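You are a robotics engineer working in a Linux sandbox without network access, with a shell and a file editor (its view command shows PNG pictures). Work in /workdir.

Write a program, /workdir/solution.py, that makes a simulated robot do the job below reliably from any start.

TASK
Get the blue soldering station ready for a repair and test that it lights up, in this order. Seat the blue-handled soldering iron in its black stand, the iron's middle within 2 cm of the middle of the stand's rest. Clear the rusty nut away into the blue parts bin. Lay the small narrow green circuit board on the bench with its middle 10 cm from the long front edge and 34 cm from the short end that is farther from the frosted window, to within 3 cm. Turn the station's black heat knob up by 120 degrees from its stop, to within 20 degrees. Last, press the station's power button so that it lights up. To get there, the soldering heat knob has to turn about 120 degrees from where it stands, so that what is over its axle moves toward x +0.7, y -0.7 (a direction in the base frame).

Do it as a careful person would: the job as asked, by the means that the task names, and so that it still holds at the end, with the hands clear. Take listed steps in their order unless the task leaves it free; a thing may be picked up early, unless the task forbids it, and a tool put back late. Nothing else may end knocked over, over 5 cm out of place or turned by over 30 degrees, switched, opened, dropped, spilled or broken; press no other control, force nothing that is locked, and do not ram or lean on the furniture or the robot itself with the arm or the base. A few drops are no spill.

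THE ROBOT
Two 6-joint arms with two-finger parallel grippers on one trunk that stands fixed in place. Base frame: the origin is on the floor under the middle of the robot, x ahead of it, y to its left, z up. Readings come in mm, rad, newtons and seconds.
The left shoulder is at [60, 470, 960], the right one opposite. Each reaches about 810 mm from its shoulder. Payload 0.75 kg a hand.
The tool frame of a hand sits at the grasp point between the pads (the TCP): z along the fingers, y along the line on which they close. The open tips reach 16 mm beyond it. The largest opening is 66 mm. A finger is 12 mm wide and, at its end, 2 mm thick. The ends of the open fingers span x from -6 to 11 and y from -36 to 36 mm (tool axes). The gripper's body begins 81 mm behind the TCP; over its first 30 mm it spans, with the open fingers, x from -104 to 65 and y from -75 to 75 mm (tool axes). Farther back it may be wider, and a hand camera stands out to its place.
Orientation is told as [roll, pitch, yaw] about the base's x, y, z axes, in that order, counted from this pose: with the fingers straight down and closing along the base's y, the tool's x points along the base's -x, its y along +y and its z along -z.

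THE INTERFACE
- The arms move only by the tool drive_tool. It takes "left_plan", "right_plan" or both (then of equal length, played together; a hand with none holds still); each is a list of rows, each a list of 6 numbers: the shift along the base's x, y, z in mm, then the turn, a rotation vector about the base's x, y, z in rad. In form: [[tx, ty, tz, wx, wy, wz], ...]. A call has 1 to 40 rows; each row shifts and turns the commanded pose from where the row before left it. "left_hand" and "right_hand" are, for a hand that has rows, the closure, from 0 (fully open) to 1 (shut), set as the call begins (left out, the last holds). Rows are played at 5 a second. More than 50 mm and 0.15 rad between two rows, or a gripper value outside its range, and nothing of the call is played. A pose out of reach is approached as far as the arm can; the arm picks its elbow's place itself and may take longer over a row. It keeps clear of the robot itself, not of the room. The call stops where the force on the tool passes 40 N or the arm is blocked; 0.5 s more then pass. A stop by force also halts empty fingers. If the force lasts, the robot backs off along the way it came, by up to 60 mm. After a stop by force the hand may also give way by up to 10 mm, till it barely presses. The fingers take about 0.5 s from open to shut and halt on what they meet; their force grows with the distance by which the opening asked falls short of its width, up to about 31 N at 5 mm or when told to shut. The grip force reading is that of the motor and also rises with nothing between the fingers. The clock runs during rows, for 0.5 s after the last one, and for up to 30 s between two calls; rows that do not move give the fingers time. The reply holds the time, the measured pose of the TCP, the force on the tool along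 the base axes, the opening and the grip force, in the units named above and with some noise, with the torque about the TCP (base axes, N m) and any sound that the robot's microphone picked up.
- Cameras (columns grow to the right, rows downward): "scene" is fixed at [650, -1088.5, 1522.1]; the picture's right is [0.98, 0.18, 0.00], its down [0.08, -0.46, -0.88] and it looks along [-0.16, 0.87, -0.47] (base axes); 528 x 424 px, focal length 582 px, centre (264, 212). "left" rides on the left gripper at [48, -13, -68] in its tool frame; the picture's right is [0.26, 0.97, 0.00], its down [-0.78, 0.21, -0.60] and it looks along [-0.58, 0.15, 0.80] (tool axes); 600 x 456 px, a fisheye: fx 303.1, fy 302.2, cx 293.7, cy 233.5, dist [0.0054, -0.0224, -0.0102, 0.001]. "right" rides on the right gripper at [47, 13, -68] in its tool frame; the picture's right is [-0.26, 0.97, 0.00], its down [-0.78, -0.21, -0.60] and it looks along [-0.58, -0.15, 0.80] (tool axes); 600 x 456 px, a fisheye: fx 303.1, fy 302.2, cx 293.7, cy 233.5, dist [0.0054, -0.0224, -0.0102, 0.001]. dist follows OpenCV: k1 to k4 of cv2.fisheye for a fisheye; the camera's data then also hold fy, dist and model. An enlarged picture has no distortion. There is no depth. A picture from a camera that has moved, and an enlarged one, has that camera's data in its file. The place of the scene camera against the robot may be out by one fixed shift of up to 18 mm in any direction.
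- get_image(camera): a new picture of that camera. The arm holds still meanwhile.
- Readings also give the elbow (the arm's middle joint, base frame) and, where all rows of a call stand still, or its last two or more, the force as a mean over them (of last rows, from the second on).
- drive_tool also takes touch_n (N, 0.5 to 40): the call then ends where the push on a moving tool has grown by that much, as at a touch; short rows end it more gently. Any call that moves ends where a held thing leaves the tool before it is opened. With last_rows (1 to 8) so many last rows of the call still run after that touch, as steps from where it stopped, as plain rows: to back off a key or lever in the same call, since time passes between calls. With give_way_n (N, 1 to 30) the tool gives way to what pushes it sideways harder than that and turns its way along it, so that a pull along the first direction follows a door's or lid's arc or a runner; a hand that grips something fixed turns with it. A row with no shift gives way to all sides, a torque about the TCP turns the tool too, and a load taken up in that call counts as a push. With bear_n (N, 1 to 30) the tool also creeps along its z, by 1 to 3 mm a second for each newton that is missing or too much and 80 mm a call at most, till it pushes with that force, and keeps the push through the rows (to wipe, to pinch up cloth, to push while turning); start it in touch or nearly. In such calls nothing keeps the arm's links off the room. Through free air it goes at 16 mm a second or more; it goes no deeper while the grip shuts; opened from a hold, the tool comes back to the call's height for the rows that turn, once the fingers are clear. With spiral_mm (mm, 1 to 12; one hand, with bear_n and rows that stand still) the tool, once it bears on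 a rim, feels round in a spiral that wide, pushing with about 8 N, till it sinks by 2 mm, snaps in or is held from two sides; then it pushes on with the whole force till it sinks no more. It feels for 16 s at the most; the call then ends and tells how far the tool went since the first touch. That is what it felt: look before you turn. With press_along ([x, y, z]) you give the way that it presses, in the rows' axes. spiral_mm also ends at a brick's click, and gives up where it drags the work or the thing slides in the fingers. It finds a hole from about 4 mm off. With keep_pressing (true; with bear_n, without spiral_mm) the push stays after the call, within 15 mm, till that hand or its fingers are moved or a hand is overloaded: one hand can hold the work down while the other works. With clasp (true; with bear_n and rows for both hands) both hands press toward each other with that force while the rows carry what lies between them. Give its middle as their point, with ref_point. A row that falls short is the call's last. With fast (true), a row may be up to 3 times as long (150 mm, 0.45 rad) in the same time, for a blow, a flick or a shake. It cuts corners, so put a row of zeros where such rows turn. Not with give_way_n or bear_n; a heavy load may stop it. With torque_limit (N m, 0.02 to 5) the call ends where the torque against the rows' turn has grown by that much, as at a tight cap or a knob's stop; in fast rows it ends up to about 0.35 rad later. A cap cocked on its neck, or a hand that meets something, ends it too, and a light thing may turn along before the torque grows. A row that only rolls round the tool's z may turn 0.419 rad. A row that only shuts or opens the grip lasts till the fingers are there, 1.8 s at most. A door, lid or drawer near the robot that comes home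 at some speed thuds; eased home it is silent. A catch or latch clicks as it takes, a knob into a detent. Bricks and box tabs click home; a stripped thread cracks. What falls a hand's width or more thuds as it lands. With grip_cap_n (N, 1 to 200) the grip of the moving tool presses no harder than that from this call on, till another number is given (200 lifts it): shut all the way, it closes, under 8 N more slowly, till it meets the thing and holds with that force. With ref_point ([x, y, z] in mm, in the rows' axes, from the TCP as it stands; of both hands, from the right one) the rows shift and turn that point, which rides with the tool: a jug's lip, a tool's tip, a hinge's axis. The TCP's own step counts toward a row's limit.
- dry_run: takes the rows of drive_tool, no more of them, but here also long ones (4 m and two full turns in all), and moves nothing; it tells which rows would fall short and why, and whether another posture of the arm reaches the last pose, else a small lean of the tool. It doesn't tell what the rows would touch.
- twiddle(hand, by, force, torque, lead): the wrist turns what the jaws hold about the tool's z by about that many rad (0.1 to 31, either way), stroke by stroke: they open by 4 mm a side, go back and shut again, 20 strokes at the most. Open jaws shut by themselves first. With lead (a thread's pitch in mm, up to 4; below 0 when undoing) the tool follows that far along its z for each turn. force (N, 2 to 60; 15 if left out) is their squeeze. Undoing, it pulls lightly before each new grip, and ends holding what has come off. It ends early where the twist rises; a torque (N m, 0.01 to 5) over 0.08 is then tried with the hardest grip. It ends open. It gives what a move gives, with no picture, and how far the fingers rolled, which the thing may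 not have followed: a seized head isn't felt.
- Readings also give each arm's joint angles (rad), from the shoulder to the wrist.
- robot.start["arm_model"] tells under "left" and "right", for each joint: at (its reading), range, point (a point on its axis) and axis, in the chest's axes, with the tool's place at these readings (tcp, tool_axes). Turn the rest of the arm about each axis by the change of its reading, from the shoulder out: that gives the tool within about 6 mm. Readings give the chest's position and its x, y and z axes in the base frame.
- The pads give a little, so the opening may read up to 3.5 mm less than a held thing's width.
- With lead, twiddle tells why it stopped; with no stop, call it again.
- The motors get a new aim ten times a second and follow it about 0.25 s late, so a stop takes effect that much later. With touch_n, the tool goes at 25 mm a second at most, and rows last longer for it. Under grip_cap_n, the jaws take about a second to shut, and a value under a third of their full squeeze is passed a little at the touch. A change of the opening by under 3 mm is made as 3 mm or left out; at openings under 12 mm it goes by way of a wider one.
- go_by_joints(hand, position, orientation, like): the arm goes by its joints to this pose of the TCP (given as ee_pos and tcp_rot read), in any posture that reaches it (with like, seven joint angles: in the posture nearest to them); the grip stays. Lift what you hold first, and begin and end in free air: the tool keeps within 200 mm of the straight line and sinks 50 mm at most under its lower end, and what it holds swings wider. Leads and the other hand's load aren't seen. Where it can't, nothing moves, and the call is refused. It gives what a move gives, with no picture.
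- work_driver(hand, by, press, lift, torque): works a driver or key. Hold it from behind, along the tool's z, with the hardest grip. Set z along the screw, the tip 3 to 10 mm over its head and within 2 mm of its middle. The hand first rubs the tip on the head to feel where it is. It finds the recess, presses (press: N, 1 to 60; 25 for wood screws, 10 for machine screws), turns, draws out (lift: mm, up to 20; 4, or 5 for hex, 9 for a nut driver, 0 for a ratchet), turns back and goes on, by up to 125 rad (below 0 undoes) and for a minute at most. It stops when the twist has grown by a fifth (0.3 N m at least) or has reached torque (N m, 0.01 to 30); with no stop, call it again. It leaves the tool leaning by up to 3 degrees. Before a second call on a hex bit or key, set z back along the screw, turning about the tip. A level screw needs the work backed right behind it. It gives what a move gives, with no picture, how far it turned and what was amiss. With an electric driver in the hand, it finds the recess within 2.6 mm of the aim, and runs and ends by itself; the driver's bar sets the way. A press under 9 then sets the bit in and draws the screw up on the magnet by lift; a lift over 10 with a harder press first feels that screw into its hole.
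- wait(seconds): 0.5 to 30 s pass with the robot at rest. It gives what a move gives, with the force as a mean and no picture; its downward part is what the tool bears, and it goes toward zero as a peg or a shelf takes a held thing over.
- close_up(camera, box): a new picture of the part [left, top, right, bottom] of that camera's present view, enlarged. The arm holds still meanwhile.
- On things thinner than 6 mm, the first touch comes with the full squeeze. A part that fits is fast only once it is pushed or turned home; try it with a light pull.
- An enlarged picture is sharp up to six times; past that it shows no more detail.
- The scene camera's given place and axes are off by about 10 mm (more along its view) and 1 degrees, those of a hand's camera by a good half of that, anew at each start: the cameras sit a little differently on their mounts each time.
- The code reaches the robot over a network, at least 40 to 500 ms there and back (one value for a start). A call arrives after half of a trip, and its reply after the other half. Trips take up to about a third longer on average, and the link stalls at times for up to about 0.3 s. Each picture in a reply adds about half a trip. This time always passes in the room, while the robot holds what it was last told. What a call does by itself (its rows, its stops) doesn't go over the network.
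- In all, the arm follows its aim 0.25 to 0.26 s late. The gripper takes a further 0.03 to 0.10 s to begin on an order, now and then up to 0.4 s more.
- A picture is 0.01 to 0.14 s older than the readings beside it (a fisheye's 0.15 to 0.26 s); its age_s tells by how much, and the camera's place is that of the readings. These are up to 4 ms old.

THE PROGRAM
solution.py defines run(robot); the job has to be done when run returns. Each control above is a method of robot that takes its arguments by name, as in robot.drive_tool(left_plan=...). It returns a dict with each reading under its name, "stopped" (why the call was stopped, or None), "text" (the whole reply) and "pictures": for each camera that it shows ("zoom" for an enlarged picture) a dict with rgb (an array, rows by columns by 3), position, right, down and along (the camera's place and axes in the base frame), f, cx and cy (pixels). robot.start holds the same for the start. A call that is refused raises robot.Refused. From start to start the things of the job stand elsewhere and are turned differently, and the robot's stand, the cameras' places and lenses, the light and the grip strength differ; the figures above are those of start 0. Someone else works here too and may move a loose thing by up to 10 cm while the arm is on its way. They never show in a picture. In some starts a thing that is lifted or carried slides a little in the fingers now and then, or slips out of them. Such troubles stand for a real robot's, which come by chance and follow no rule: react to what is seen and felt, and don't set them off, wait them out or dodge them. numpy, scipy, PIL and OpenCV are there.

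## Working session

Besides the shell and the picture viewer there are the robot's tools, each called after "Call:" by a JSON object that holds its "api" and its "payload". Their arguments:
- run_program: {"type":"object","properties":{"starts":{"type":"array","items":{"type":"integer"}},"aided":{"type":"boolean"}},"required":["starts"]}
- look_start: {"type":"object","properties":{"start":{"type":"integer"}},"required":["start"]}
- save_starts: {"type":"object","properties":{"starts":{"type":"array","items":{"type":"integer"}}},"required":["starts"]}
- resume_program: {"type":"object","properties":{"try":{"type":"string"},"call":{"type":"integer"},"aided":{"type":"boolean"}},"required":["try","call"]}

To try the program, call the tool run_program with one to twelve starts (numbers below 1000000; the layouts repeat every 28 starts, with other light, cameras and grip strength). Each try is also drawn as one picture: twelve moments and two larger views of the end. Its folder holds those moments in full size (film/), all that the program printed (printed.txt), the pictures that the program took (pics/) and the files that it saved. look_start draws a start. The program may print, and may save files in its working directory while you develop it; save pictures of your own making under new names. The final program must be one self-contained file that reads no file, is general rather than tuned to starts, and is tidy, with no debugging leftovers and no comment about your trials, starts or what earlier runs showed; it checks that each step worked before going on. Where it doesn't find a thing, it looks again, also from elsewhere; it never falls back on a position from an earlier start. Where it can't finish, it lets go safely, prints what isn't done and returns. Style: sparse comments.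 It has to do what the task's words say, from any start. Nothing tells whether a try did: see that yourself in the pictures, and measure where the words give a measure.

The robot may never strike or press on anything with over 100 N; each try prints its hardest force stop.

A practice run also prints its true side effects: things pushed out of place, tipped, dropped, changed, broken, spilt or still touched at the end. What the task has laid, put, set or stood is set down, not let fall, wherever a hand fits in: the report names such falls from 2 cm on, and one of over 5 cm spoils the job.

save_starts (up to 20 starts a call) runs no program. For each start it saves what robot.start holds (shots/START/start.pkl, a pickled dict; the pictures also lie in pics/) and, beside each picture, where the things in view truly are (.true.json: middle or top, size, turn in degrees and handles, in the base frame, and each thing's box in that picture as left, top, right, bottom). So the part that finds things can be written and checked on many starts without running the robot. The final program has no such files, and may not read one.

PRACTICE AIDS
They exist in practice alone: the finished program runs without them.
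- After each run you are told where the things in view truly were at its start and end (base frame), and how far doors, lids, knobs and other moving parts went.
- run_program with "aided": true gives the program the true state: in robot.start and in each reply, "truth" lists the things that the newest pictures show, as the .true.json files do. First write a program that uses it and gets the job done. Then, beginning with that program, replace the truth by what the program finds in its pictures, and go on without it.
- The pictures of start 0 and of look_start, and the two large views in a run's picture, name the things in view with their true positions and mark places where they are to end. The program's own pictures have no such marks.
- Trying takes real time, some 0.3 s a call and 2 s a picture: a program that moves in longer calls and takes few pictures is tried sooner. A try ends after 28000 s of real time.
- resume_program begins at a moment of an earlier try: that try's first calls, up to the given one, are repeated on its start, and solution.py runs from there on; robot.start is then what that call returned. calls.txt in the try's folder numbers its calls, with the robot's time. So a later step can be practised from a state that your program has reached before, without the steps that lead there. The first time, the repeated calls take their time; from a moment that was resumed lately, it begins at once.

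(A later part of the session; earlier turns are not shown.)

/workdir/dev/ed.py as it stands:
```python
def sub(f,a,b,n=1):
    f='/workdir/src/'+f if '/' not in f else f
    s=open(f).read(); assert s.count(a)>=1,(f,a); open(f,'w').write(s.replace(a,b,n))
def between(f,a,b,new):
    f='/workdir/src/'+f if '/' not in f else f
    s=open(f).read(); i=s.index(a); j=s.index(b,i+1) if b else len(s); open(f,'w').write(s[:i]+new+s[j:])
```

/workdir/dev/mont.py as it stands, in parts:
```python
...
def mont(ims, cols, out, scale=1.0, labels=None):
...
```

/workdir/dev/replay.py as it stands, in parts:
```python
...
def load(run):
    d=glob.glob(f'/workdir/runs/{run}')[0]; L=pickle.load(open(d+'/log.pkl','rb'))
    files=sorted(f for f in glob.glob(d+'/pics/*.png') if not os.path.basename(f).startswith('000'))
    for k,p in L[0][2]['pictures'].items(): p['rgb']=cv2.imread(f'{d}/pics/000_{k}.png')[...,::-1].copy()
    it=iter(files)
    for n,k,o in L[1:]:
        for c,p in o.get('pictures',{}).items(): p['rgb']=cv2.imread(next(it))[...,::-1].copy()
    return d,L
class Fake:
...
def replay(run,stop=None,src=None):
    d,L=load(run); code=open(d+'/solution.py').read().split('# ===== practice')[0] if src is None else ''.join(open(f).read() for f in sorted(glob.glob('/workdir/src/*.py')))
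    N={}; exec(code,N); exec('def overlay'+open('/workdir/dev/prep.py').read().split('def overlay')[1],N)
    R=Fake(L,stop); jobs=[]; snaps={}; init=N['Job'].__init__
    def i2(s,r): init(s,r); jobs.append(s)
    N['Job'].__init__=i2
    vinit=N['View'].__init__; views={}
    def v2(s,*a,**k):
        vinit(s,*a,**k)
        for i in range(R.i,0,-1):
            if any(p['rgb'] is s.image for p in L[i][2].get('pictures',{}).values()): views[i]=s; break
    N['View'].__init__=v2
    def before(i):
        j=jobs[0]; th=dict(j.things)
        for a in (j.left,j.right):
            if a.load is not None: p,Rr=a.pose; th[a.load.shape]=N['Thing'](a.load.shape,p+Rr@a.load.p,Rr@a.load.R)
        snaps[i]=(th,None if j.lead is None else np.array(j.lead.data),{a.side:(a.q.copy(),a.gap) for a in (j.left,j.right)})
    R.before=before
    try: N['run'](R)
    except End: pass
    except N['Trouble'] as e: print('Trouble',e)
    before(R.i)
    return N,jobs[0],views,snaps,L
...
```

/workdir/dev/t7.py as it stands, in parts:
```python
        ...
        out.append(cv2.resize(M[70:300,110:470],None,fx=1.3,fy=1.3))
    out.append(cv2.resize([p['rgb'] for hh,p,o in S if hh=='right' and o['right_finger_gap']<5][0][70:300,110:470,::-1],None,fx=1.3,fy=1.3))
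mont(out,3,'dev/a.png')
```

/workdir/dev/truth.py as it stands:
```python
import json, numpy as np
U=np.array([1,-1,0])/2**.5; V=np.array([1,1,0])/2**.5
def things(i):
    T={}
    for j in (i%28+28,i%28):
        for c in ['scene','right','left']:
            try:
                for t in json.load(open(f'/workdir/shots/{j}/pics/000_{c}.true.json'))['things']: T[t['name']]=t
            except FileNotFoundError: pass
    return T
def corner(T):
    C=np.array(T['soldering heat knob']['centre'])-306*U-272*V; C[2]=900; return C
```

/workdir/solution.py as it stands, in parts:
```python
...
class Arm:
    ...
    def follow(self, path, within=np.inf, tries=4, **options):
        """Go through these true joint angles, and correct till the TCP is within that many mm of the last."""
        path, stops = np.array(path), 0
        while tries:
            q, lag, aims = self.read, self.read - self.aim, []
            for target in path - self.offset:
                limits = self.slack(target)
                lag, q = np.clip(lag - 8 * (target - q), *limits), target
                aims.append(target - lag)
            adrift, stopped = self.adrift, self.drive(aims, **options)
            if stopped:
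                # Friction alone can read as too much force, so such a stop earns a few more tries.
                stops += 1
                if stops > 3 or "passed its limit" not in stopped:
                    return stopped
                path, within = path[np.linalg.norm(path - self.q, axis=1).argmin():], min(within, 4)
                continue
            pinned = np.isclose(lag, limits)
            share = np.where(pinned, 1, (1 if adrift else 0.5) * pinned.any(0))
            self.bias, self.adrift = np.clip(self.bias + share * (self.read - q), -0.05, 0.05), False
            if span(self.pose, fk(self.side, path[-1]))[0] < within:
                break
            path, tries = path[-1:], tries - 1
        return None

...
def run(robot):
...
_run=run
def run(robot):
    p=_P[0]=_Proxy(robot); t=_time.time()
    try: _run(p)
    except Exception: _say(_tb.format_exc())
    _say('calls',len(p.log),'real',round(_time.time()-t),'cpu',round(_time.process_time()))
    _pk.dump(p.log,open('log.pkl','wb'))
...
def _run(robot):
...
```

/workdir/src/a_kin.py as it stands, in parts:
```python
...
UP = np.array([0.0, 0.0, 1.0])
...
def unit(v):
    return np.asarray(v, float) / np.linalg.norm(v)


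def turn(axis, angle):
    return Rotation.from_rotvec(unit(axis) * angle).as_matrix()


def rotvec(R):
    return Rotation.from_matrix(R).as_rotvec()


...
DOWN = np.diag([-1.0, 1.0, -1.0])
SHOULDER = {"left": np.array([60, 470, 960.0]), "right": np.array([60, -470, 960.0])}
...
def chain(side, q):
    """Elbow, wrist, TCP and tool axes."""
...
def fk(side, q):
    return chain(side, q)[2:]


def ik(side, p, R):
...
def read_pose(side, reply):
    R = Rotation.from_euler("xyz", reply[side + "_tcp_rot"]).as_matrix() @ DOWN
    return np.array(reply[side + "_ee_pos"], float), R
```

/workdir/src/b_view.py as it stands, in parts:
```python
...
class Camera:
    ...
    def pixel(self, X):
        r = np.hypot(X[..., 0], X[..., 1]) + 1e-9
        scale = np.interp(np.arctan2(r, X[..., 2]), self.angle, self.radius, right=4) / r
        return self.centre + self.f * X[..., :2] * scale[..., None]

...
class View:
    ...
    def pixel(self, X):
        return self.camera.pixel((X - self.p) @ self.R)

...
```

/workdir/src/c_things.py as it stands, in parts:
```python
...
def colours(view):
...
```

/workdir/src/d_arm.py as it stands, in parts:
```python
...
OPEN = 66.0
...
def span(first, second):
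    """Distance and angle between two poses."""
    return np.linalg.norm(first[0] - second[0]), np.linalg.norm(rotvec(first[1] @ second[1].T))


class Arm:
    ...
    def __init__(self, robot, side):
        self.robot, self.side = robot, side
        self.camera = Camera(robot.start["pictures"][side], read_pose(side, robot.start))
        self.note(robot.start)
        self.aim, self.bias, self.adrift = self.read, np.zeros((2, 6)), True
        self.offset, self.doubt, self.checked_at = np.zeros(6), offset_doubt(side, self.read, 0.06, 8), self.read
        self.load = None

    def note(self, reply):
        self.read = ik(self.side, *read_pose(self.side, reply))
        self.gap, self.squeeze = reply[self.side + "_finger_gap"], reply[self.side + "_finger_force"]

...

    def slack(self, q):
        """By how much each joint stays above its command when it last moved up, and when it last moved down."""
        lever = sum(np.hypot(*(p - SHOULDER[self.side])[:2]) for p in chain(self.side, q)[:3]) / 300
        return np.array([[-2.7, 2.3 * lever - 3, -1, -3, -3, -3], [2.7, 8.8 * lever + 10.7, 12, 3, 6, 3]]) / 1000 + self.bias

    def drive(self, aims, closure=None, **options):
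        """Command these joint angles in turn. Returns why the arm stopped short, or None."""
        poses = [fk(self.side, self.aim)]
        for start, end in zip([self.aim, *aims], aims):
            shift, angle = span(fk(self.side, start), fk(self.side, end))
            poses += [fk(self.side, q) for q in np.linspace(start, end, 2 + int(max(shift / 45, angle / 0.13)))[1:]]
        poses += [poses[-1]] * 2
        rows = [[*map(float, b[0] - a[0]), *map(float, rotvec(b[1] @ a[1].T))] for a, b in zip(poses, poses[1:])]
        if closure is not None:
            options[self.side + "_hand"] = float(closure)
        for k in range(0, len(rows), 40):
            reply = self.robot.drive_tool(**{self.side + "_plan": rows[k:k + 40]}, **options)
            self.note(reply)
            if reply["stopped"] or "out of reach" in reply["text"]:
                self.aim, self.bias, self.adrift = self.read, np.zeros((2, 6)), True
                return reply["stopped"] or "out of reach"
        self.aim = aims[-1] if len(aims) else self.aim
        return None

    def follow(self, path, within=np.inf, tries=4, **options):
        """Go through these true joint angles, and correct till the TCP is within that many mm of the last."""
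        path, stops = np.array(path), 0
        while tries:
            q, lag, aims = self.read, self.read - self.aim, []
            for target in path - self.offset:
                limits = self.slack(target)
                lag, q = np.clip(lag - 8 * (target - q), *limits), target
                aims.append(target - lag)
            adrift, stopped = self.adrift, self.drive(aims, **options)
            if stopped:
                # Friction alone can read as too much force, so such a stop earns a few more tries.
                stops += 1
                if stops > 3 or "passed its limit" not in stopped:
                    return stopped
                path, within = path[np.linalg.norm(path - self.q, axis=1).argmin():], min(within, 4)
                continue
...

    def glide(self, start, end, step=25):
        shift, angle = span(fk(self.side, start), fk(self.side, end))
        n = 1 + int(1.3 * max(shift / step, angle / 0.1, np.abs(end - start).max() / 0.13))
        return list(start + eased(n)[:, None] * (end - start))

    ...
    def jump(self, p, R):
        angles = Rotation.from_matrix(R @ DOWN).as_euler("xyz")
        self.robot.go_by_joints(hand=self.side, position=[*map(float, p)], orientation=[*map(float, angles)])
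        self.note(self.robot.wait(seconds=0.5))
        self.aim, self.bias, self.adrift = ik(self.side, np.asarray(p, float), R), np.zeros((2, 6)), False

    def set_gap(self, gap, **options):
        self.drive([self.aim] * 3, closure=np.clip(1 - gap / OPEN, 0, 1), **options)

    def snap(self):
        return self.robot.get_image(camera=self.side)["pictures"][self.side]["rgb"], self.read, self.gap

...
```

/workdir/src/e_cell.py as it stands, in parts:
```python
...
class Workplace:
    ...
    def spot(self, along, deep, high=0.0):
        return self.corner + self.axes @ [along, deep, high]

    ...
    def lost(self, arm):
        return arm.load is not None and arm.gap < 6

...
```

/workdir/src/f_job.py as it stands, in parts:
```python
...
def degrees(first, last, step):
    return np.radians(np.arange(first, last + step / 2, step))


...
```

```bash
cd /workdir; python3 - <<'E'
exec(open('dev/ed.py').read())
f='/workdir/dev/replay.py'
sub(f,"    N={}; exec(code,N);","    full=open(d+'/solution.py').read()\n    if '\\ndef _run(' in full: code+='\\n_say=lambda *a:0\\ndef run('+full.split('\\ndef _run(')[1]\n    N={}; exec(code,N);")
E
cat > dev/lagtrace.py <<'E'
import sys,pickle,glob,numpy as np
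exec(open('/workdir/src/a_kin.py').read())
np.set_printoptions(precision=1,suppress=True,linewidth=200)
def trace(run):
    L=pickle.load(open(f'/workdir/runs/{run}/log.pkl','rb')); cmd={h:read_pose(h,L[0][2]) for h in ('left','right')}; ok={'left':False,'right':False}; last=dict(cmd)
    for i,(n,k,o) in enumerate(L):
        if 'refused' in o: continue
        if n=='go_by_joints': cmd[k['hand']]=(np.array(k['position']),Rotation.from_euler('xyz',k['orientation']).as_matrix()@DOWN); ok[k['hand']]=True; last[k['hand']]=read_pose(k['hand'],o)
        if n=='drive_tool':
            for h in cmd:
                if h+'_plan' in k:
                    p,R=cmd[h]; seq=[ik(h,p,R)]
                    for r in k[h+'_plan']: p=p+r[:3]; R=Rotation.from_rotvec(r[3:]).as_matrix()@R; seq.append(ik(h,p,R))
                    m=read_pose(h,o)
                    if o['stopped'] or 'out of reach' in o['text']: p,R=m; ok[h]=False
                    yield i,h,seq,ik(h,*last[h]),ik(h,*m),ok[h],o,m[0]-p
                    cmd[h]=p,R; last[h]=m
if __name__=='__main__':
    for i,h,seq,q0,q,ok,o,d in trace(sys.argv[1]):
        if int(sys.argv[2])<=i<=int(sys.argv[3]): print(i,h,'' if ok else '?','dcmd',(seq[-1]-seq[0])*1e3,'dq',(q-q0)*1e3,'lag',(q-seq[-1])*1e3,'q2 %.2f'%q[2],np.round(o[h+'_force']))
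E
python3 dev/lagtrace.py 012_start0 12 28; python3 dev/lagtrace.py 013_start11 36 58;  python3 dev/replay.py 013_start11 19 26 31 35 38 48 52 59 63
```

```text
12 right  dcmd [0. 0. 0. 0. 0. 0.] dq [ 0.4 -0.2  3.6  1.6 -0.2  0.7] lag [  2.5  -8.6  41.5   0.7 -13.2   4.2] q2 0.55 [-16. -20. -12.]
13 right  dcmd [-451.  -131.1  551.  -188.1 -375.9 1383.8] dq [-450.2  -72.8  500.  -186.7 -351.3 1375.9] lag [ 3.2 49.7 -9.5  2.1 11.4 -3.7] q2 1.05 [22. 13.  4.]
15 right  dcmd [ -9.   84.4  55.2   4.4 -96.2  19.5] dq [ -9.7  42.7  57.    4.5 -98.8  17.3] lag [ 2.6  8.  -7.8  2.3  8.9 -5.9] q2 1.10 [3. 3. 7.]
16 right  dcmd [  3.9 -65.2 -16.   -0.4   5.8   2.2] dq [  0.1 -25.1   1.6  -1.4  -2.2   7.8] lag [-1.3 48.1  9.8  1.3  0.9 -0.3] q2 1.10 [ 9.  4. -3.]
17 right  dcmd [  0.5  54.7 -25.6   1.    4.8 -10.7] dq [ -0.1   6.6 -15.5   1.8  -1.7  -9. ] lag [-1.9 -0.  19.8  2.  -5.6  1.4] q2 1.09 [-14.  -7.  -0.]
18 right  dcmd [ 0.6  3.1 45.8 -0.7  6.5  6.7] dq [ 0.1  5.3 42.6 -0.7  4.9  1.1] lag [-2.4  2.1 16.7  2.1 -7.2 -4.3] q2 1.13 [-5. -3.  1.]
19 right  dcmd [-10.4  14.4  -1.9  -1.8 -55.4   5.2] dq [ -7.1  19.7  -8.3  -0.5 -43.3   8.7] lag [ 0.8  7.4 10.3  3.3  4.9 -0.8] q2 1.12 [-21. -10.  -2.]
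20 right  dcmd [0. 0. 0. 0. 0. 0.] dq [-0.1  1.5 -2.1 -3.  -7.3  1.4] lag [ 0.7  8.9  8.1  0.3 -2.4  0.5] q2 1.12 [-12.  -6.   0.]
21 right  dcmd [ 242.1  143.2 -522.6  241.1  250.7 -269.9] dq [ 241.7  143.2 -518.   233.6  249.9 -267.1] lag [ 0.3  8.9 12.7 -7.1 -3.2  3.3] q2 0.60 [-26. -21. -12.]
22 right  dcmd [ -5.3  -6.   29.6  10.  -12.3  -1.4] dq [-2.6  3.7 16.9 13.8 -4.4 -5. ] lag [ 3.  18.6  0.  -3.3  4.7 -0.3] q2 0.62 [10.  8.  6.]
24 right  dcmd [ -1.1 -58.6 113.6  -5.8 -78.7  98.2] dq [ -3.3 -26.8 121.   -1.7 -82.8  88.5] lag [  0.8  50.4   7.5   0.7   0.6 -10. ] q2 0.74 [23. 19.  2.]
25 right  dcmd [  3.5  -2.5  75.2  -0.1 -71.9   5. ] dq [  0.8  -7.6  75.9  -2.1 -73.4   9.2] lag [-1.8 45.4  8.1 -1.3 -0.9 -5.8] q2 0.82 [27. 20.  4.]
26 right  dcmd [0. 0. 0. 0. 0. 0.] dq [ 0.9 -1.8  1.6 -2.  -0.8  0.8] lag [-0.9 43.6  9.7 -3.2 -1.7 -5. ] q2 0.82 [13.  9. -2.]
27 right  dcmd [  -4.   -33.8 -102.     0.7  130.5    2.3] dq [  -0.3  -28.7 -103.8    0.9  132.1    9.9] lag [ 2.8 48.7  7.9 -3.  -0.   2.5] q2 0.71 [ -3.  -1. -10.]
28 right  dcmd [0. 0. 0. 0. 0. 0.] dq [-0.6 -1.2 -1.3  1.   0.7 -0.5] lag [ 2.2 47.5  6.6 -2.1  0.7  2. ] q2 0.71 [ 7.  5. -3.]
36 right ? dcmd [ 208.9  130.6  -70.9 -321.9  387.1  682.1] dq [ 208.5   74.1  -46.1 -333.9  369.4  685.3] lag [  6.5 -44.9  64.5 -16.5 -39.5  18.5] q2 0.62 [-2. -5.  1.]
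37 right ? dcmd [ -7.9  50.   -9.3  18.    8.7 -10.6] dq [-2.3 39.3 17.8 13.4  6.2 -3.4] lag [ 12.1 -55.7  91.6 -21.2 -42.   25.7] q2 0.64 [-18. -23.  -8.]
39 right ? dcmd [-15.   63.3 -32.1  -6.3 -20.4  50.2] dq [-14.5  70.  -42.1  -3.5  -6.9  44.6] lag [ 12.5 -48.9  81.6 -18.3 -28.4  20.1] q2 0.60 [-19. -25.  -5.]
40 right ? dcmd [-0.5  0.   0.  -2.9  1.7  1.3] dq [-1.3 -1.2  2.8 -0.4 -2.1  1.7] lag [ 11.8 -50.1  84.4 -15.9 -32.2  20.5] q2 0.60 [-12. -15.  -3.]
41 right ? dcmd [ 4.9  0.  -0.  -2.4 12.1 -3.7] dq [-0.2  0.5 14.9  0.4 -3.   1.5] lag [  6.7 -49.7  99.3 -13.  -47.2  25.6] q2 0.62 [-6. -9. -3.]
42 right ? dcmd [ 1.   0.   0.  -2.9  5.2 -1.5] dq [ 2.3  0.3 -6.  -9.8 14.7 -1.4] lag [  8.  -49.4  93.3 -19.9 -37.8  25.7] q2 0.61 [-17. -24.  -8.]
43 right ? dcmd [-14.6  28.3   0.9   7.9 -52.7  -0. ] dq [-10.1  17.1  11.5   5.3 -52.7   2.6] lag [ 12.5 -60.6 103.9 -22.6 -37.7  28.3] q2 0.62 [-15. -17.  -2.]
44 right ? dcmd [-0.6 -0.   0.   2.6 18.7 -2.6] dq [-0.5  4.  -3.8  1.4 13.4 -0.8] lag [ 12.6 -56.6 100.1 -23.8 -43.   30.1] q2 0.62 [-21. -26.  -6.]
45 right ? dcmd [0. 0. 0. 0. 0. 0.] dq [-1.9  2.  -6.6  2.3  3.9 -2.1] lag [ 10.7 -54.6  93.6 -21.6 -39.1  28. ] q2 0.61 [-20. -25.   0.]
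46 right ? dcmd [0. 0. 0. 0. 0. 0.] dq [ 0.8  2.5 -5.1  2.   2.4 -0.7] lag [ 11.5 -52.2  88.4 -19.6 -36.8  27.4] q2 0.61 [-19. -26.  -5.]
47 right ? dcmd [  28.  -106.4  -20.6   -1.6   84.7   -5.7] dq [ 24.1 -50.2 -47.3   0.4  98.5 -11.5] lag [  7.6   4.1  61.7 -17.7 -22.9  21.5] q2 0.56 [ 9. 10. -2.]
49 right ? dcmd [-157.5  -50.8   77.1  379.6  -93.  -102.2] dq [-30.  -23.8  34.6  77.4 -25.2 -21.8] lag [ 135.1   31.    19.2 -319.9   44.9  101.9] q2 0.59 [5. 7. 3.]
50 right ? dcmd [-125.6  -79.7   30.7  305.3  -78.   -83.4] dq [-122.   -38.8    7.6  298.6  -58.4  -65.1] lag [  3.5  40.9 -23.1  -6.7  19.6  18.3] q2 0.60 [18. 20.  4.]
51 right ? dcmd [ -0.8  55.9  22.1   3.7 -13.6 -15.3] dq [ -1.3   2.5  49.6   4.8 -33.4 -17.6] lag [  3.1 -12.5   4.4  -5.6  -0.2  16.1] q2 0.65 [-20. -20.  -8.]
53 right ? dcmd [ -12.3   68.9  -52.5   56.6    2.1 -176.5] dq [ -13.    54.6  -24.4   60.6   -7.1 -174.9] lag [  2.5 -26.9  32.6  -1.5  -9.4  17.7] q2 0.63 [-16. -14.  -2.]
54 right ? dcmd [  5.5  14.6 -28.9  -7.5   9.2  -1.6] dq [  0.5  23.2 -43.3  -1.6  14.   -5.2] lag [ -2.5 -18.2  18.2   4.4  -4.7  14.1] q2 0.58 [-21. -20.  -7.]
55 right ? dcmd [  2.1  23.7  16.2  -2.4 -32.7   6.2] dq [  1.1   7.8  32.4  -0.5 -46.3  -0.3] lag [ -3.6 -34.1  34.3   6.3 -18.3   7.6] q2 0.62 [6. 4. 8.]
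56 right ? dcmd [  1.1  16.  -17.8  -2.   13.6   2.6] dq [  2.7  27.6 -25.2  -8.8  21.9   2.4] lag [ -2.  -22.6  26.9  -0.5 -10.    7.5] q2 0.59 [-25. -25.  -6.]
57 right ? dcmd [0. 0. 0. 0. 0. 0.] dq [ 1.3  4.5 -6.6 -0.8  4.1  9.1] lag [ -0.7 -18.1  20.2  -1.3  -5.9  16.6] q2 0.58 [-14. -14.  -3.]
58 right ? dcmd [ -49.2   51.1 -217.3  149.7  135.2  128.9] dq [ -45.1   61.6 -246.   141.8  149.   125. ] lag [ 3.5 -7.5 -8.4 -9.2  7.9 12.7] q2 0.34 [-7. -6. -1.]
Trouble the place for the iron cannot be reached
```

View /workdir/dev/a.png

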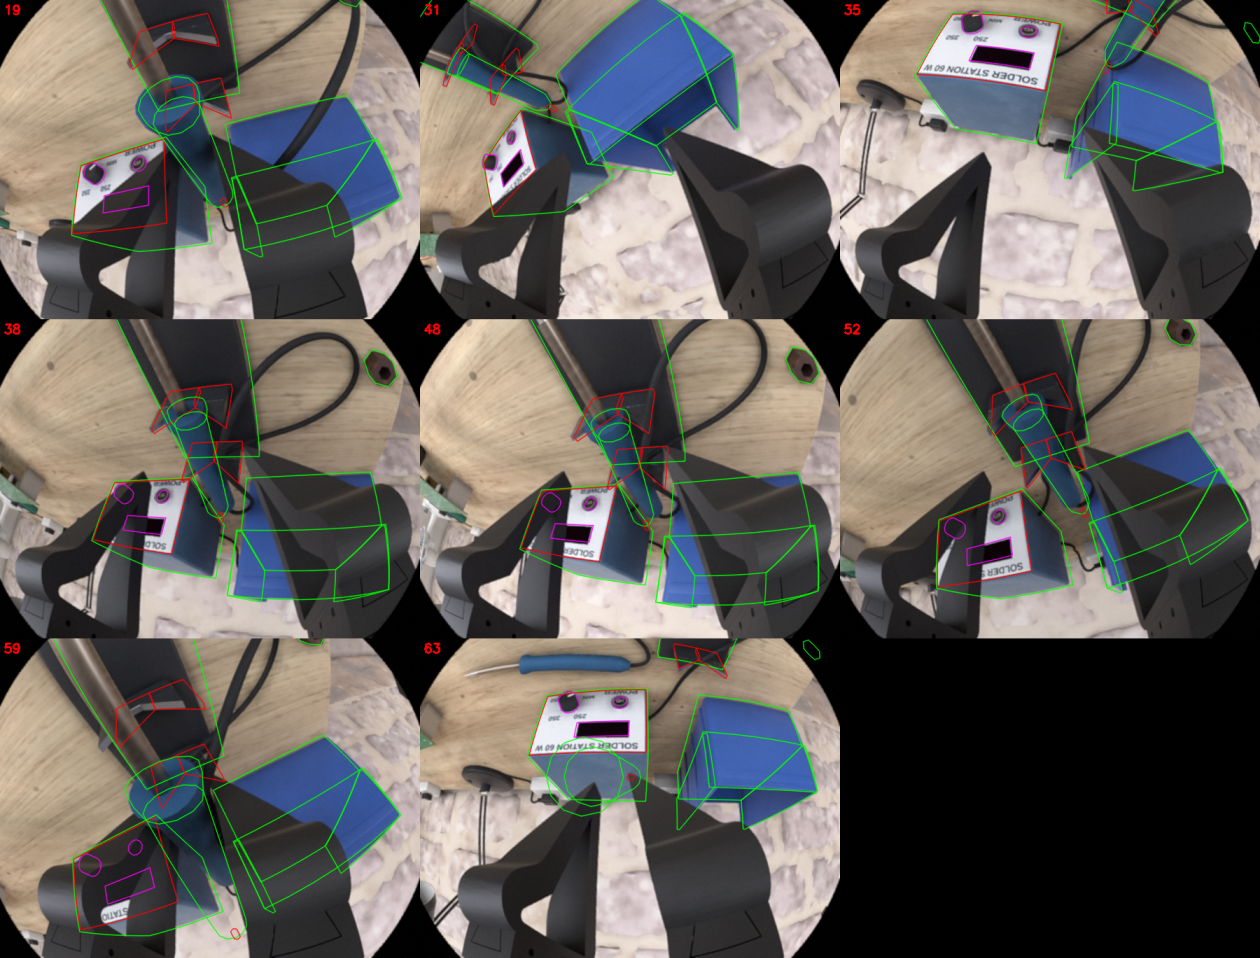

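```bash
cd /workdir; cat > /tmp/t.py <<'E'
import sys; sys.path.insert(0,'/workdir/dev')
import replay as rp, numpy as np, pickle
np.set_printoptions(precision=1,suppress=True,linewidth=200)
d,L=rp.load('012_start0')
code=open(d+'/solution.py').read().split('# ===== practice')[0]
code=code.replace("            pinned = np.isclose(lag, limits)\n","            pinned = np.isclose(lag, limits)\n            print(self.robot.i,len(path),'err',(self.read-q)*1e3,'pred',lag*1e3,'pin',pinned[1]*1-pinned[0],'bias',self.bias[:,1:3].ravel()*1e3)\n")
N={}; exec(code,N)
try: N['run'](rp.Fake(L,33))
except rp.End: pass
L=pickle.load(open('runs/013_start11/log.pkl','rb'))
for i in (19,20,21,22,57,58,60,61,62): print(i,L[i][2].get('right_finger_gap'),L[i][2].get('right_finger_force'))
print(L[60][2]['text'][:900])
E
python3 /tmp/t.py
```

```text
4 13 err [ 4.1 -7.9  4.5 -3.5 -6.2  5.3] pred [ 2.7  6.4 12.   3.   6.   3. ] pin [ 1 -1  1  1  1  1] bias [0. 0. 0. 0.]
6 7 err [-4.  -2.1 14.3  7.2 -2.5 -1.5] pred [-0.7 -0.8  1.3 -4.8 -0.2 -0.3] pin [-1 -1 -1 -1  1 -1] bias [-7.9  2.3 -3.9  4.5]
8 9 err [  3.2  10.1 -24.8  -6.1   9.6   1.4] pred [-4.7 38.  15.6  3.  -7.4 -1.8] pin [-1  1 -1  1 -1 -1] bias [-10.   16.6  -5.   11.7]
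10 6 err [  3.5 -10.3  26.6   2.2 -15.   -4.8] pred [-1.4  1.9 11.2 -3.1  2.1  8.3] pin [-1 -1  1  1  1  1] bias [-4.9 -8.3  5.1 -0.8]
13 27 err [ -4.9   2.2 -13.6   3.1  24.4  -0.9] pred [  8.2  47.5   4.1  -0.9 -13.   -2.8] pin [ 1  1 -1  1  1 -1] bias [-15.2   5.1  -0.   25.9]
15 4 err [-0.6 15.4  1.8  0.3 -2.6 -2.2] pred [ 3.2 -7.4 -9.5  2.  11.4 -3.7] pin [ 1 -1 -1 -1  1 -1] bias [-14.2  -8.5   2.1  19.1]
16 1 err [-0.5 -9.7  3.4 -1.  -4.8  5.6] pred [-0.7 57.8  6.4  2.3  5.7 -5.9] pin [-1  1  0  1 -1 -1] bias [ 1.2 -6.8  9.8 20. ]
17 1 err [ -0.6  -3.1 -12.1   0.7  -6.5  -3.4] pred [-1.3  3.1 32.   1.3  0.9  4.8] pin [-1 -1  1  1 -1  1] bias [-3.6 -6.8  0.1 20. ]
18 1 err [-0.6  2.2 30.5  0.1 -1.6 -2.3] pred [ -1.9  -0.  -13.8   2.   -5.6  -2. ] pin [-1 -1 -1  1 -1 -1] bias [ -6.8 -12.8  -1.5   7.8]
19 3 err [-1.   5.3 -8.1  1.2  2.4  3.4] pred [ 1.7  2.2 18.4  2.1  2.5 -4.3] pin [ 1 -1  0  1  1 -1] bias [-4.6 17.7 -0.4 23.1]
21 19 err [  3.2   0.7 -22.4 -10.    2.8   1.4] pred [-2.9  8.3 35.1  2.8 -6.   2. ] pin [-1 -1  1 -1 -1  1] bias [ 0.6 17.7  2.2 23.1]
22 1 err [ 0.6  4.3 -5.5  3.9 -1.6 -3.6] pred [ 2.4 14.3  5.5 -7.1  6.3  3.3] pin [ 1  0 -1 -1  1  1] bias [1.3 6.5 2.6 0.7]
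24 3 err [-2.2 -3.4  7.5  0.4 -4.1 -8. ] pred [ 3.  53.8  0.   0.3  4.7 -1.9] pin [ 1  1 -1  1  1 -1] bias [ 1.3  1.   2.6 -2. ]
25 6 err [-1.3 -4.3  0.6 -2.  -1.5  4.2] pred [ -0.5  49.7   7.5   0.7   0.6 -10. ] pin [-1  0 -1  1  1 -1] bias [-0.4  8.5 -0.8  1.7]
27 6 err [ 2.6 -1.  -6.2  0.8  6.8  8.3] pred [ 0.1 49.7 14.  -3.9 -6.8 -5.8] pin [ 1  1  1  0 -1 -1] bias [-0.4  9.1 -0.8  2. ]
29 14 err [-2.5 -6.6 14.2  4.1 -6.8  1.5] pred [-0.5 48.8  7.9 -1.3  2.5  1.9] pin [-1  1  1  1  1  1] bias [-0.9  6.  -1.8 -4.1]
31 15 err [  1.7  -7.8 -12.1  -1.5  11.8  -1.7] pred [ 1.5 33.8 12.1  2.8 -4.3  3.5] pin [ 1  0 -1  1  1  1] bias [-4.2 13.1 -8.4 10.1]
19 None None
20 17.9 33.6
21 17.9 33.2
22 17.9 32.2
57 16.7 32.8
58 16.5 33.1
60 16.4 0.1
61 16.4 0.1
62 16.4 0.1
t: 113.7
left_ee_pos: [300.4, 469.7, 1157.6]
left_tcp_rot: [-0.002, 0.009, -0.002]
left_force: [-0.2, 0.6, -0.2]
left_mean force: [0.11, -0.56, 0.55]
left_torque: [-0.03, 0.0, 0.01]
left_finger_gap: 65.9
left_finger_force: 0.0
left_joint angles: [0.0, -0.335, 0.0, 1.587, 0.002, 1.901, -0.002]
left_elbow: [17.0, 470.0, 1263.2]
right_ee_pos: [561.2, -71.1, 1077.6]
right_tcp_rot: [-0.29, -0.551, 1.108]
right_force: [11.5, 9.0, 8.1]
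right_mean force: [28.33, 25.16, 12.0]
right_torque: [-0.21, 0.09, -0.04]
right_finger_gap: 16.4
right_finger_force: 0.1
right_joint angles: [0.691, 0.703, 0.0, 0.562, -0.061, 1.264, -0.335]
right_elbow: [245.0, -317.0, 1149.9]
right joints allow a turn about the tool's z of: [3.316, -2.618]
chest position: [-0.1, -0.1, 960.1]
chest axes: [[1.0, 0.0, 0.0], [0.0, 1.0, 0.0], [0.0, 0.0, 1.0]]
heard: thud
stops so far: 6, the hardest at 40 N
stopped in row 12 (right 
```

```bash
cd /workdir; cat > dev/lagfit.py <<'E'
import sys,os; sys.path.insert(0,'/workdir/dev')
from lagtrace import *
from scipy.optimize import least_squares
runs=[f.split('/')[-2] for f in sorted(glob.glob('/workdir/runs/0*/log.pkl')) if f.split('/')[-2]>='008']
D=[]
for r in runs:
    for i,h,seq,q0,q,ok,o,d in trace(r):
        if ok and all(s is not None for s in seq) and q is not None and q0 is not None and np.abs(seq[-1]-seq[0]).max()>.003 and fk(h,q)[0][2]>955:
            D.append((r,i,h,np.array(seq),q0,q,o[h+'_finger_force']>5))
print(len(D))
def levers(h,q):
    e,w,p,R=chain(h,q); rad=lambda x:np.hypot(*(x-SHOULDER[h])[:2])/300
    return rad(e),rad(w),rad(p)
def predict(th,h,seq,q0):
    # play operator: the joint stays put unless the command leaves the band
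    q=q0.copy(); e,w,p=levers(h,seq[-1]); m=e+w+p; m2=w+p-2*e; m4=p-w
    lo=np.array([-th[0],th[1]+th[2]*(m-3.5),th[5]+th[6]*(m2-2),-th[9],th[10]+th[12]*m4,-th[13]])/1e3
    hi=np.array([th[0],th[3]+th[4]*(m-3.5),th[7]+th[8]*(m2-2),th[9],th[11]+th[12]*m4,th[13]])/1e3
    for s in seq[1:]: q=np.clip(q,s+lo,s+hi)
    return q
def res(th):
    out=[]
    for r,i,h,seq,q0,q,l in D:
        a,b=fk(h,q),fk(h,predict(th,h,seq,q0)); rd=unit((a[0]-SHOULDER[h])*[1,1,0])
        e=a[0]-b[0]; out.append([e@rd,e@np.cross(UP,rd),e[2],*(rotvec(a[1]@b[1].T)*100)])
    return np.array(out)
if __name__=='__main__':
    th0=np.array([2.7,5,2.3,41.5,8.8,-1,0,12,0,3,-3,6,0,3.])
    print('rms0',np.sqrt((res(th0)**2).mean(0)))
    f=least_squares(lambda t:res(t).ravel(),th0,loss='soft_l1',diff_step=None,x_scale=1,max_nfev=12); R=res(f.x)
    print(f.x,'rms',np.sqrt((R**2).mean(0)),'p95',np.percentile(np.abs(R),95,axis=0))
    import itertools
    for r,g in itertools.groupby(range(len(D)),lambda k:D[k][0]+D[k][2][0]):
        g=list(g)
        if len(g)>7: print(r,len(g),'mean',R[g].mean(0)[:3],'sd',R[g].std(0)[:3])
    n=np.array([len(d[3]) for d in D]); ld=np.array([d[6] for d in D]); q2=np.array([d[5][2] for d in D])
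    for nm,m in (('1row',n<=4),('few',(n>4)&(n<9)),('long',n>=9),('load',ld),('stretched',q2<.7),('bent',q2>1)): print(nm,m.sum(),R[m].mean(0)[:3],R[m].std(0)[:3])
E
time python3 dev/lagfit.py
```

```text
478
rms0 [0.9 0.8 1.7 0.4 0.4 0.3]
[ 2.6  2.8  3.5 40.7  8.6  2.5 -2.9 14.7 -2.9  1.7 -4.5  1.1  8.8  2.9] rms [0.8 0.7 1.6 0.4 0.4 0.3] p95 [1.6 1.5 3.4 0.8 0.9 0.5]
008_start2r 12 mean [ 0.4  0.1 -0.5] sd [0.5 0.8 1.2]
008_start8r 15 mean [-0.5 -0.   0.1] sd [0.6 0.6 0.7]
009_start10r 10 mean [-0.5  0.2  0.6] sd [0.6 0.6 1. ]
009_start13r 16 mean [0.2 0.2 0.5] sd [0.8 0.7 0.7]
009_start15r 12 mean [ 0.6 -0.4  0.5] sd [0.7 0.7 1.6]
009_start16r 14 mean [ 0.1  0.1 -0.3] sd [0.7 0.8 1.8]
009_start17r 8 mean [-0.2 -0.3  0.2] sd [0.8 1.2 1.3]
009_start19r 9 mean [-0.2  0.8 -0. ] sd [0.8 0.5 1.4]
009_start22r 13 mean [ 0.2 -0.2  0.9] sd [0.4 0.7 0.9]
009_start24r 14 mean [-0.9 -0.   0.2] sd [0.4 0.6 1.2]
009_start26r 13 mean [-0.1 -0.   0.5] sd [0.5 0.5 1.4]
009_start4r 16 mean [-0.2  0.2 -0.1] sd [0.6 0.6 0.7]
009_start6r 17 mean [-0.5  0.2  0.3] sd [0.8 1.  1.3]
009_start7r 13 mean [ 0.3 -0.   0.8] sd [0.8 0.9 1.5]
010_start4r 11 mean [-0.1 -0.3 -0.1] sd [0.5 0.7 1.7]
011_start0r 10 mean [ 0.  -0.1 -0.6] sd [0.9 1.2 1. ]
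011_start4r 15 mean [ 0.1 -0.2 -1.1] sd [0.4 0.5 1.7]
012_start0r 12 mean [-0.2  0.4  0.9] sd [0.7 1.  1.8]
012_start4r 45 mean [ 0.2  0.1 -0.6] sd [0.4 0.4 1.3]
013_start26r 34 mean [ 0.5  0.2 -0.7] sd [0.7 0.5 1.2]
013_start4r 37 mean [-0.1  0.1 -0.6] sd [0.6 0.7 1.5]
1row 13 [-0.3  0.1 -0.8] [0.7 0.5 1.4]
few 162 [-0.1 -0.1 -0.1] [0.8 0.7 1.7]
long 303 [-0.   0.1 -0.1] [0.8 0.8 1.6]
load 57 [ 0.1 -0.1 -1.5] [0.5 0.7 1.2]
stretched 159 [-0.2  0.1 -0.1] [0.9 0.8 2. ]
bent 219 [ 0.1  0.  -0.2] [0.7 0.7 1.3]
real	0m10.833s
user	0m11.321s
sys	0m0.137s
```

```bash
cd /workdir; python3 - <<'E'
exec(open('dev/ed.py').read())
f='d_arm.py'
sub(f,"self.aim, self.bias, self.adrift = self.read, np.zeros((2, 6)), True\n        self.offset","self.aim, self.adrift, self.closure = self.read, True, 0.0\n        self.offset")
between(f,"    def slack(self","    def glide(self",'''    def slack(self, q):
        """By how much each joint stays above its command when it last moved up, and when it last moved down."""
        lever = sum(np.hypot(*(p - SHOULDER[self.side])[:2]) for p in chain(self.side, q)[:3]) / 300
        return np.array([[-2.6, 3.5 * lever - 9.4, 2, -2, -2, -3], [2.6, 8.6 * lever + 10.6, 14, 2, 4, 3]]) / 1000

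    def drive(self, aims, **options):
        """Command these joint angles in turn. Returns why the arm stopped short, or None."""
        poses = [fk(self.side, self.aim)]
        for start, end in zip([self.aim, *aims], aims):
            shift, angle = span(fk(self.side, start), fk(self.side, end))
            poses += [fk(self.side, q) for q in np.linspace(start, end, 2 + int(max(shift / 45, angle / 0.13)))[1:]]
        poses += [poses[-1]] * 2
        rows = [[*map(float, b[0] - a[0]), *map(float, rotvec(b[1] @ a[1].T))] for a, b in zip(poses, poses[1:])]
        for k in range(0, len(rows), 40):
            reply = self.robot.drive_tool(**{self.side + "_plan": rows[k:k + 40], self.side + "_hand": self.closure}, **options)
            self.note(reply)
            if reply["stopped"] or "out of reach" in reply["text"]:
                self.aim, self.adrift = self.read, True
                return reply["stopped"] or "out of reach"
        self.aim = aims[-1]
        return None

    def follow(self, path, within=np.inf, tries=4, **options):
        """Go through these true joint angles, and correct till the TCP is within that many mm of the last."""
        path, stops, bias = np.array(path), 0, np.zeros(6)
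        while tries:
            q, lag, aims = self.read, self.read - self.aim, []
            for target in path - self.offset:
                limits = self.slack(target) + bias
                lag, q = np.clip(lag - 8 * (target - q), *limits), target
                aims.append(target - lag)
            stopped = self.drive(aims, **options)
            if stopped:
                # Friction alone can read as too much force, so such a stop earns a few more tries.
                stops += 1
                if stops > 4 or "passed its limit" not in stopped:
                    return stopped
                path, within = path[np.linalg.norm(path - self.q, axis=1).argmin():], min(within, 4)
                continue
            pinned, error = np.isclose(lag, limits).any(0), span(self.pose, fk(self.side, path[-1]))[0]
            if self.adrift:
                # After a stop the command is not known; the way the arm comes to rest tells it.
                self.aim, self.adrift = self.aim + pinned * (self.read - q), error > 3 or not pinned[1]
            else:
                bias = bias + 0.7 * pinned * (self.read - q)
            if error < within:
                break
            path, tries = path[-1:], tries - 1
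        return None

''')
sub(f,"self.aim, self.bias, self.adrift = ik(self.side, np.asarray(p, float), R), np.zeros((2, 6)), False","self.aim, self.adrift = ik(self.side, np.asarray(p, float), R), False")
between(f,"    def set_gap(","    def snap(",'''    def set_gap(self, gap):
        self.closure = float(np.clip(1 - gap / OPEN, 0, 1))
        self.drive([self.aim] * 3)

''')
sub('e_cell.py',"return arm.load is not None and arm.gap < 6","return arm.load is not None and (arm.gap < 6 or arm.squeeze < 5)")
E
cat > /tmp/t.py <<'E'
import sys; sys.path.insert(0,'/workdir/dev')
from replay import *
from truth import *
np.set_printoptions(precision=1,suppress=True)
d,L=load('013_start7')
for i,(n,k,o) in enumerate(L): print(i,n,o.get('right_ee_pos'),o.get('right_tcp_rot'))
N,job,views,snaps,L=replay('013_start11',stop=13)
T=things(11); print((job.corner-corner(T))@job.axes, np.degrees(np.arctan2(job.axes[1,0],job.axes[0,0])))
ims=[]
for k in sorted(views):
    v=views[k]; im=v.image[...,::-1].copy()
    for Q in ([job.spot(u,0) for u in range(0,600,10)],[job.spot(0,u) for u in range(0,500,10)]):
        for p in v.pixel(np.array(Q)): cv2.circle(im,tuple(map(int,p)),1,(0,0,255),-1)
    im2=im.copy(); im2[v.wood&v.seen]=(0,160,160); im2[v.colours['pale']&v.seen]=(255,255,255)
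    ims+= [im,im2]
mont.mont(ims[:10],4,'dev/a.png',.65)
E
python3 /tmp/t.py
```

```text
0 start [309.2, -282.3, 1212.6] [-0.005, 0.007, 0.002]
1 go_by_joints [349.4, -201.7, 1165.7] [-0.002, 0.019, 0.776]
2 wait [350.4, -199.6, 1165.7] [0.002, 0.014, 0.782]
3 get_image None None
4 drive_tool [361.8, 87.5, 1094.5] [0.6, 0.185, -0.763]
5 get_image None None
6 drive_tool [451.3, 47.0, 1079.7] [0.672, 0.11, -0.782]
7 get_image None None
[  5.7 -18.6   0. ] -43.51565463740071
```

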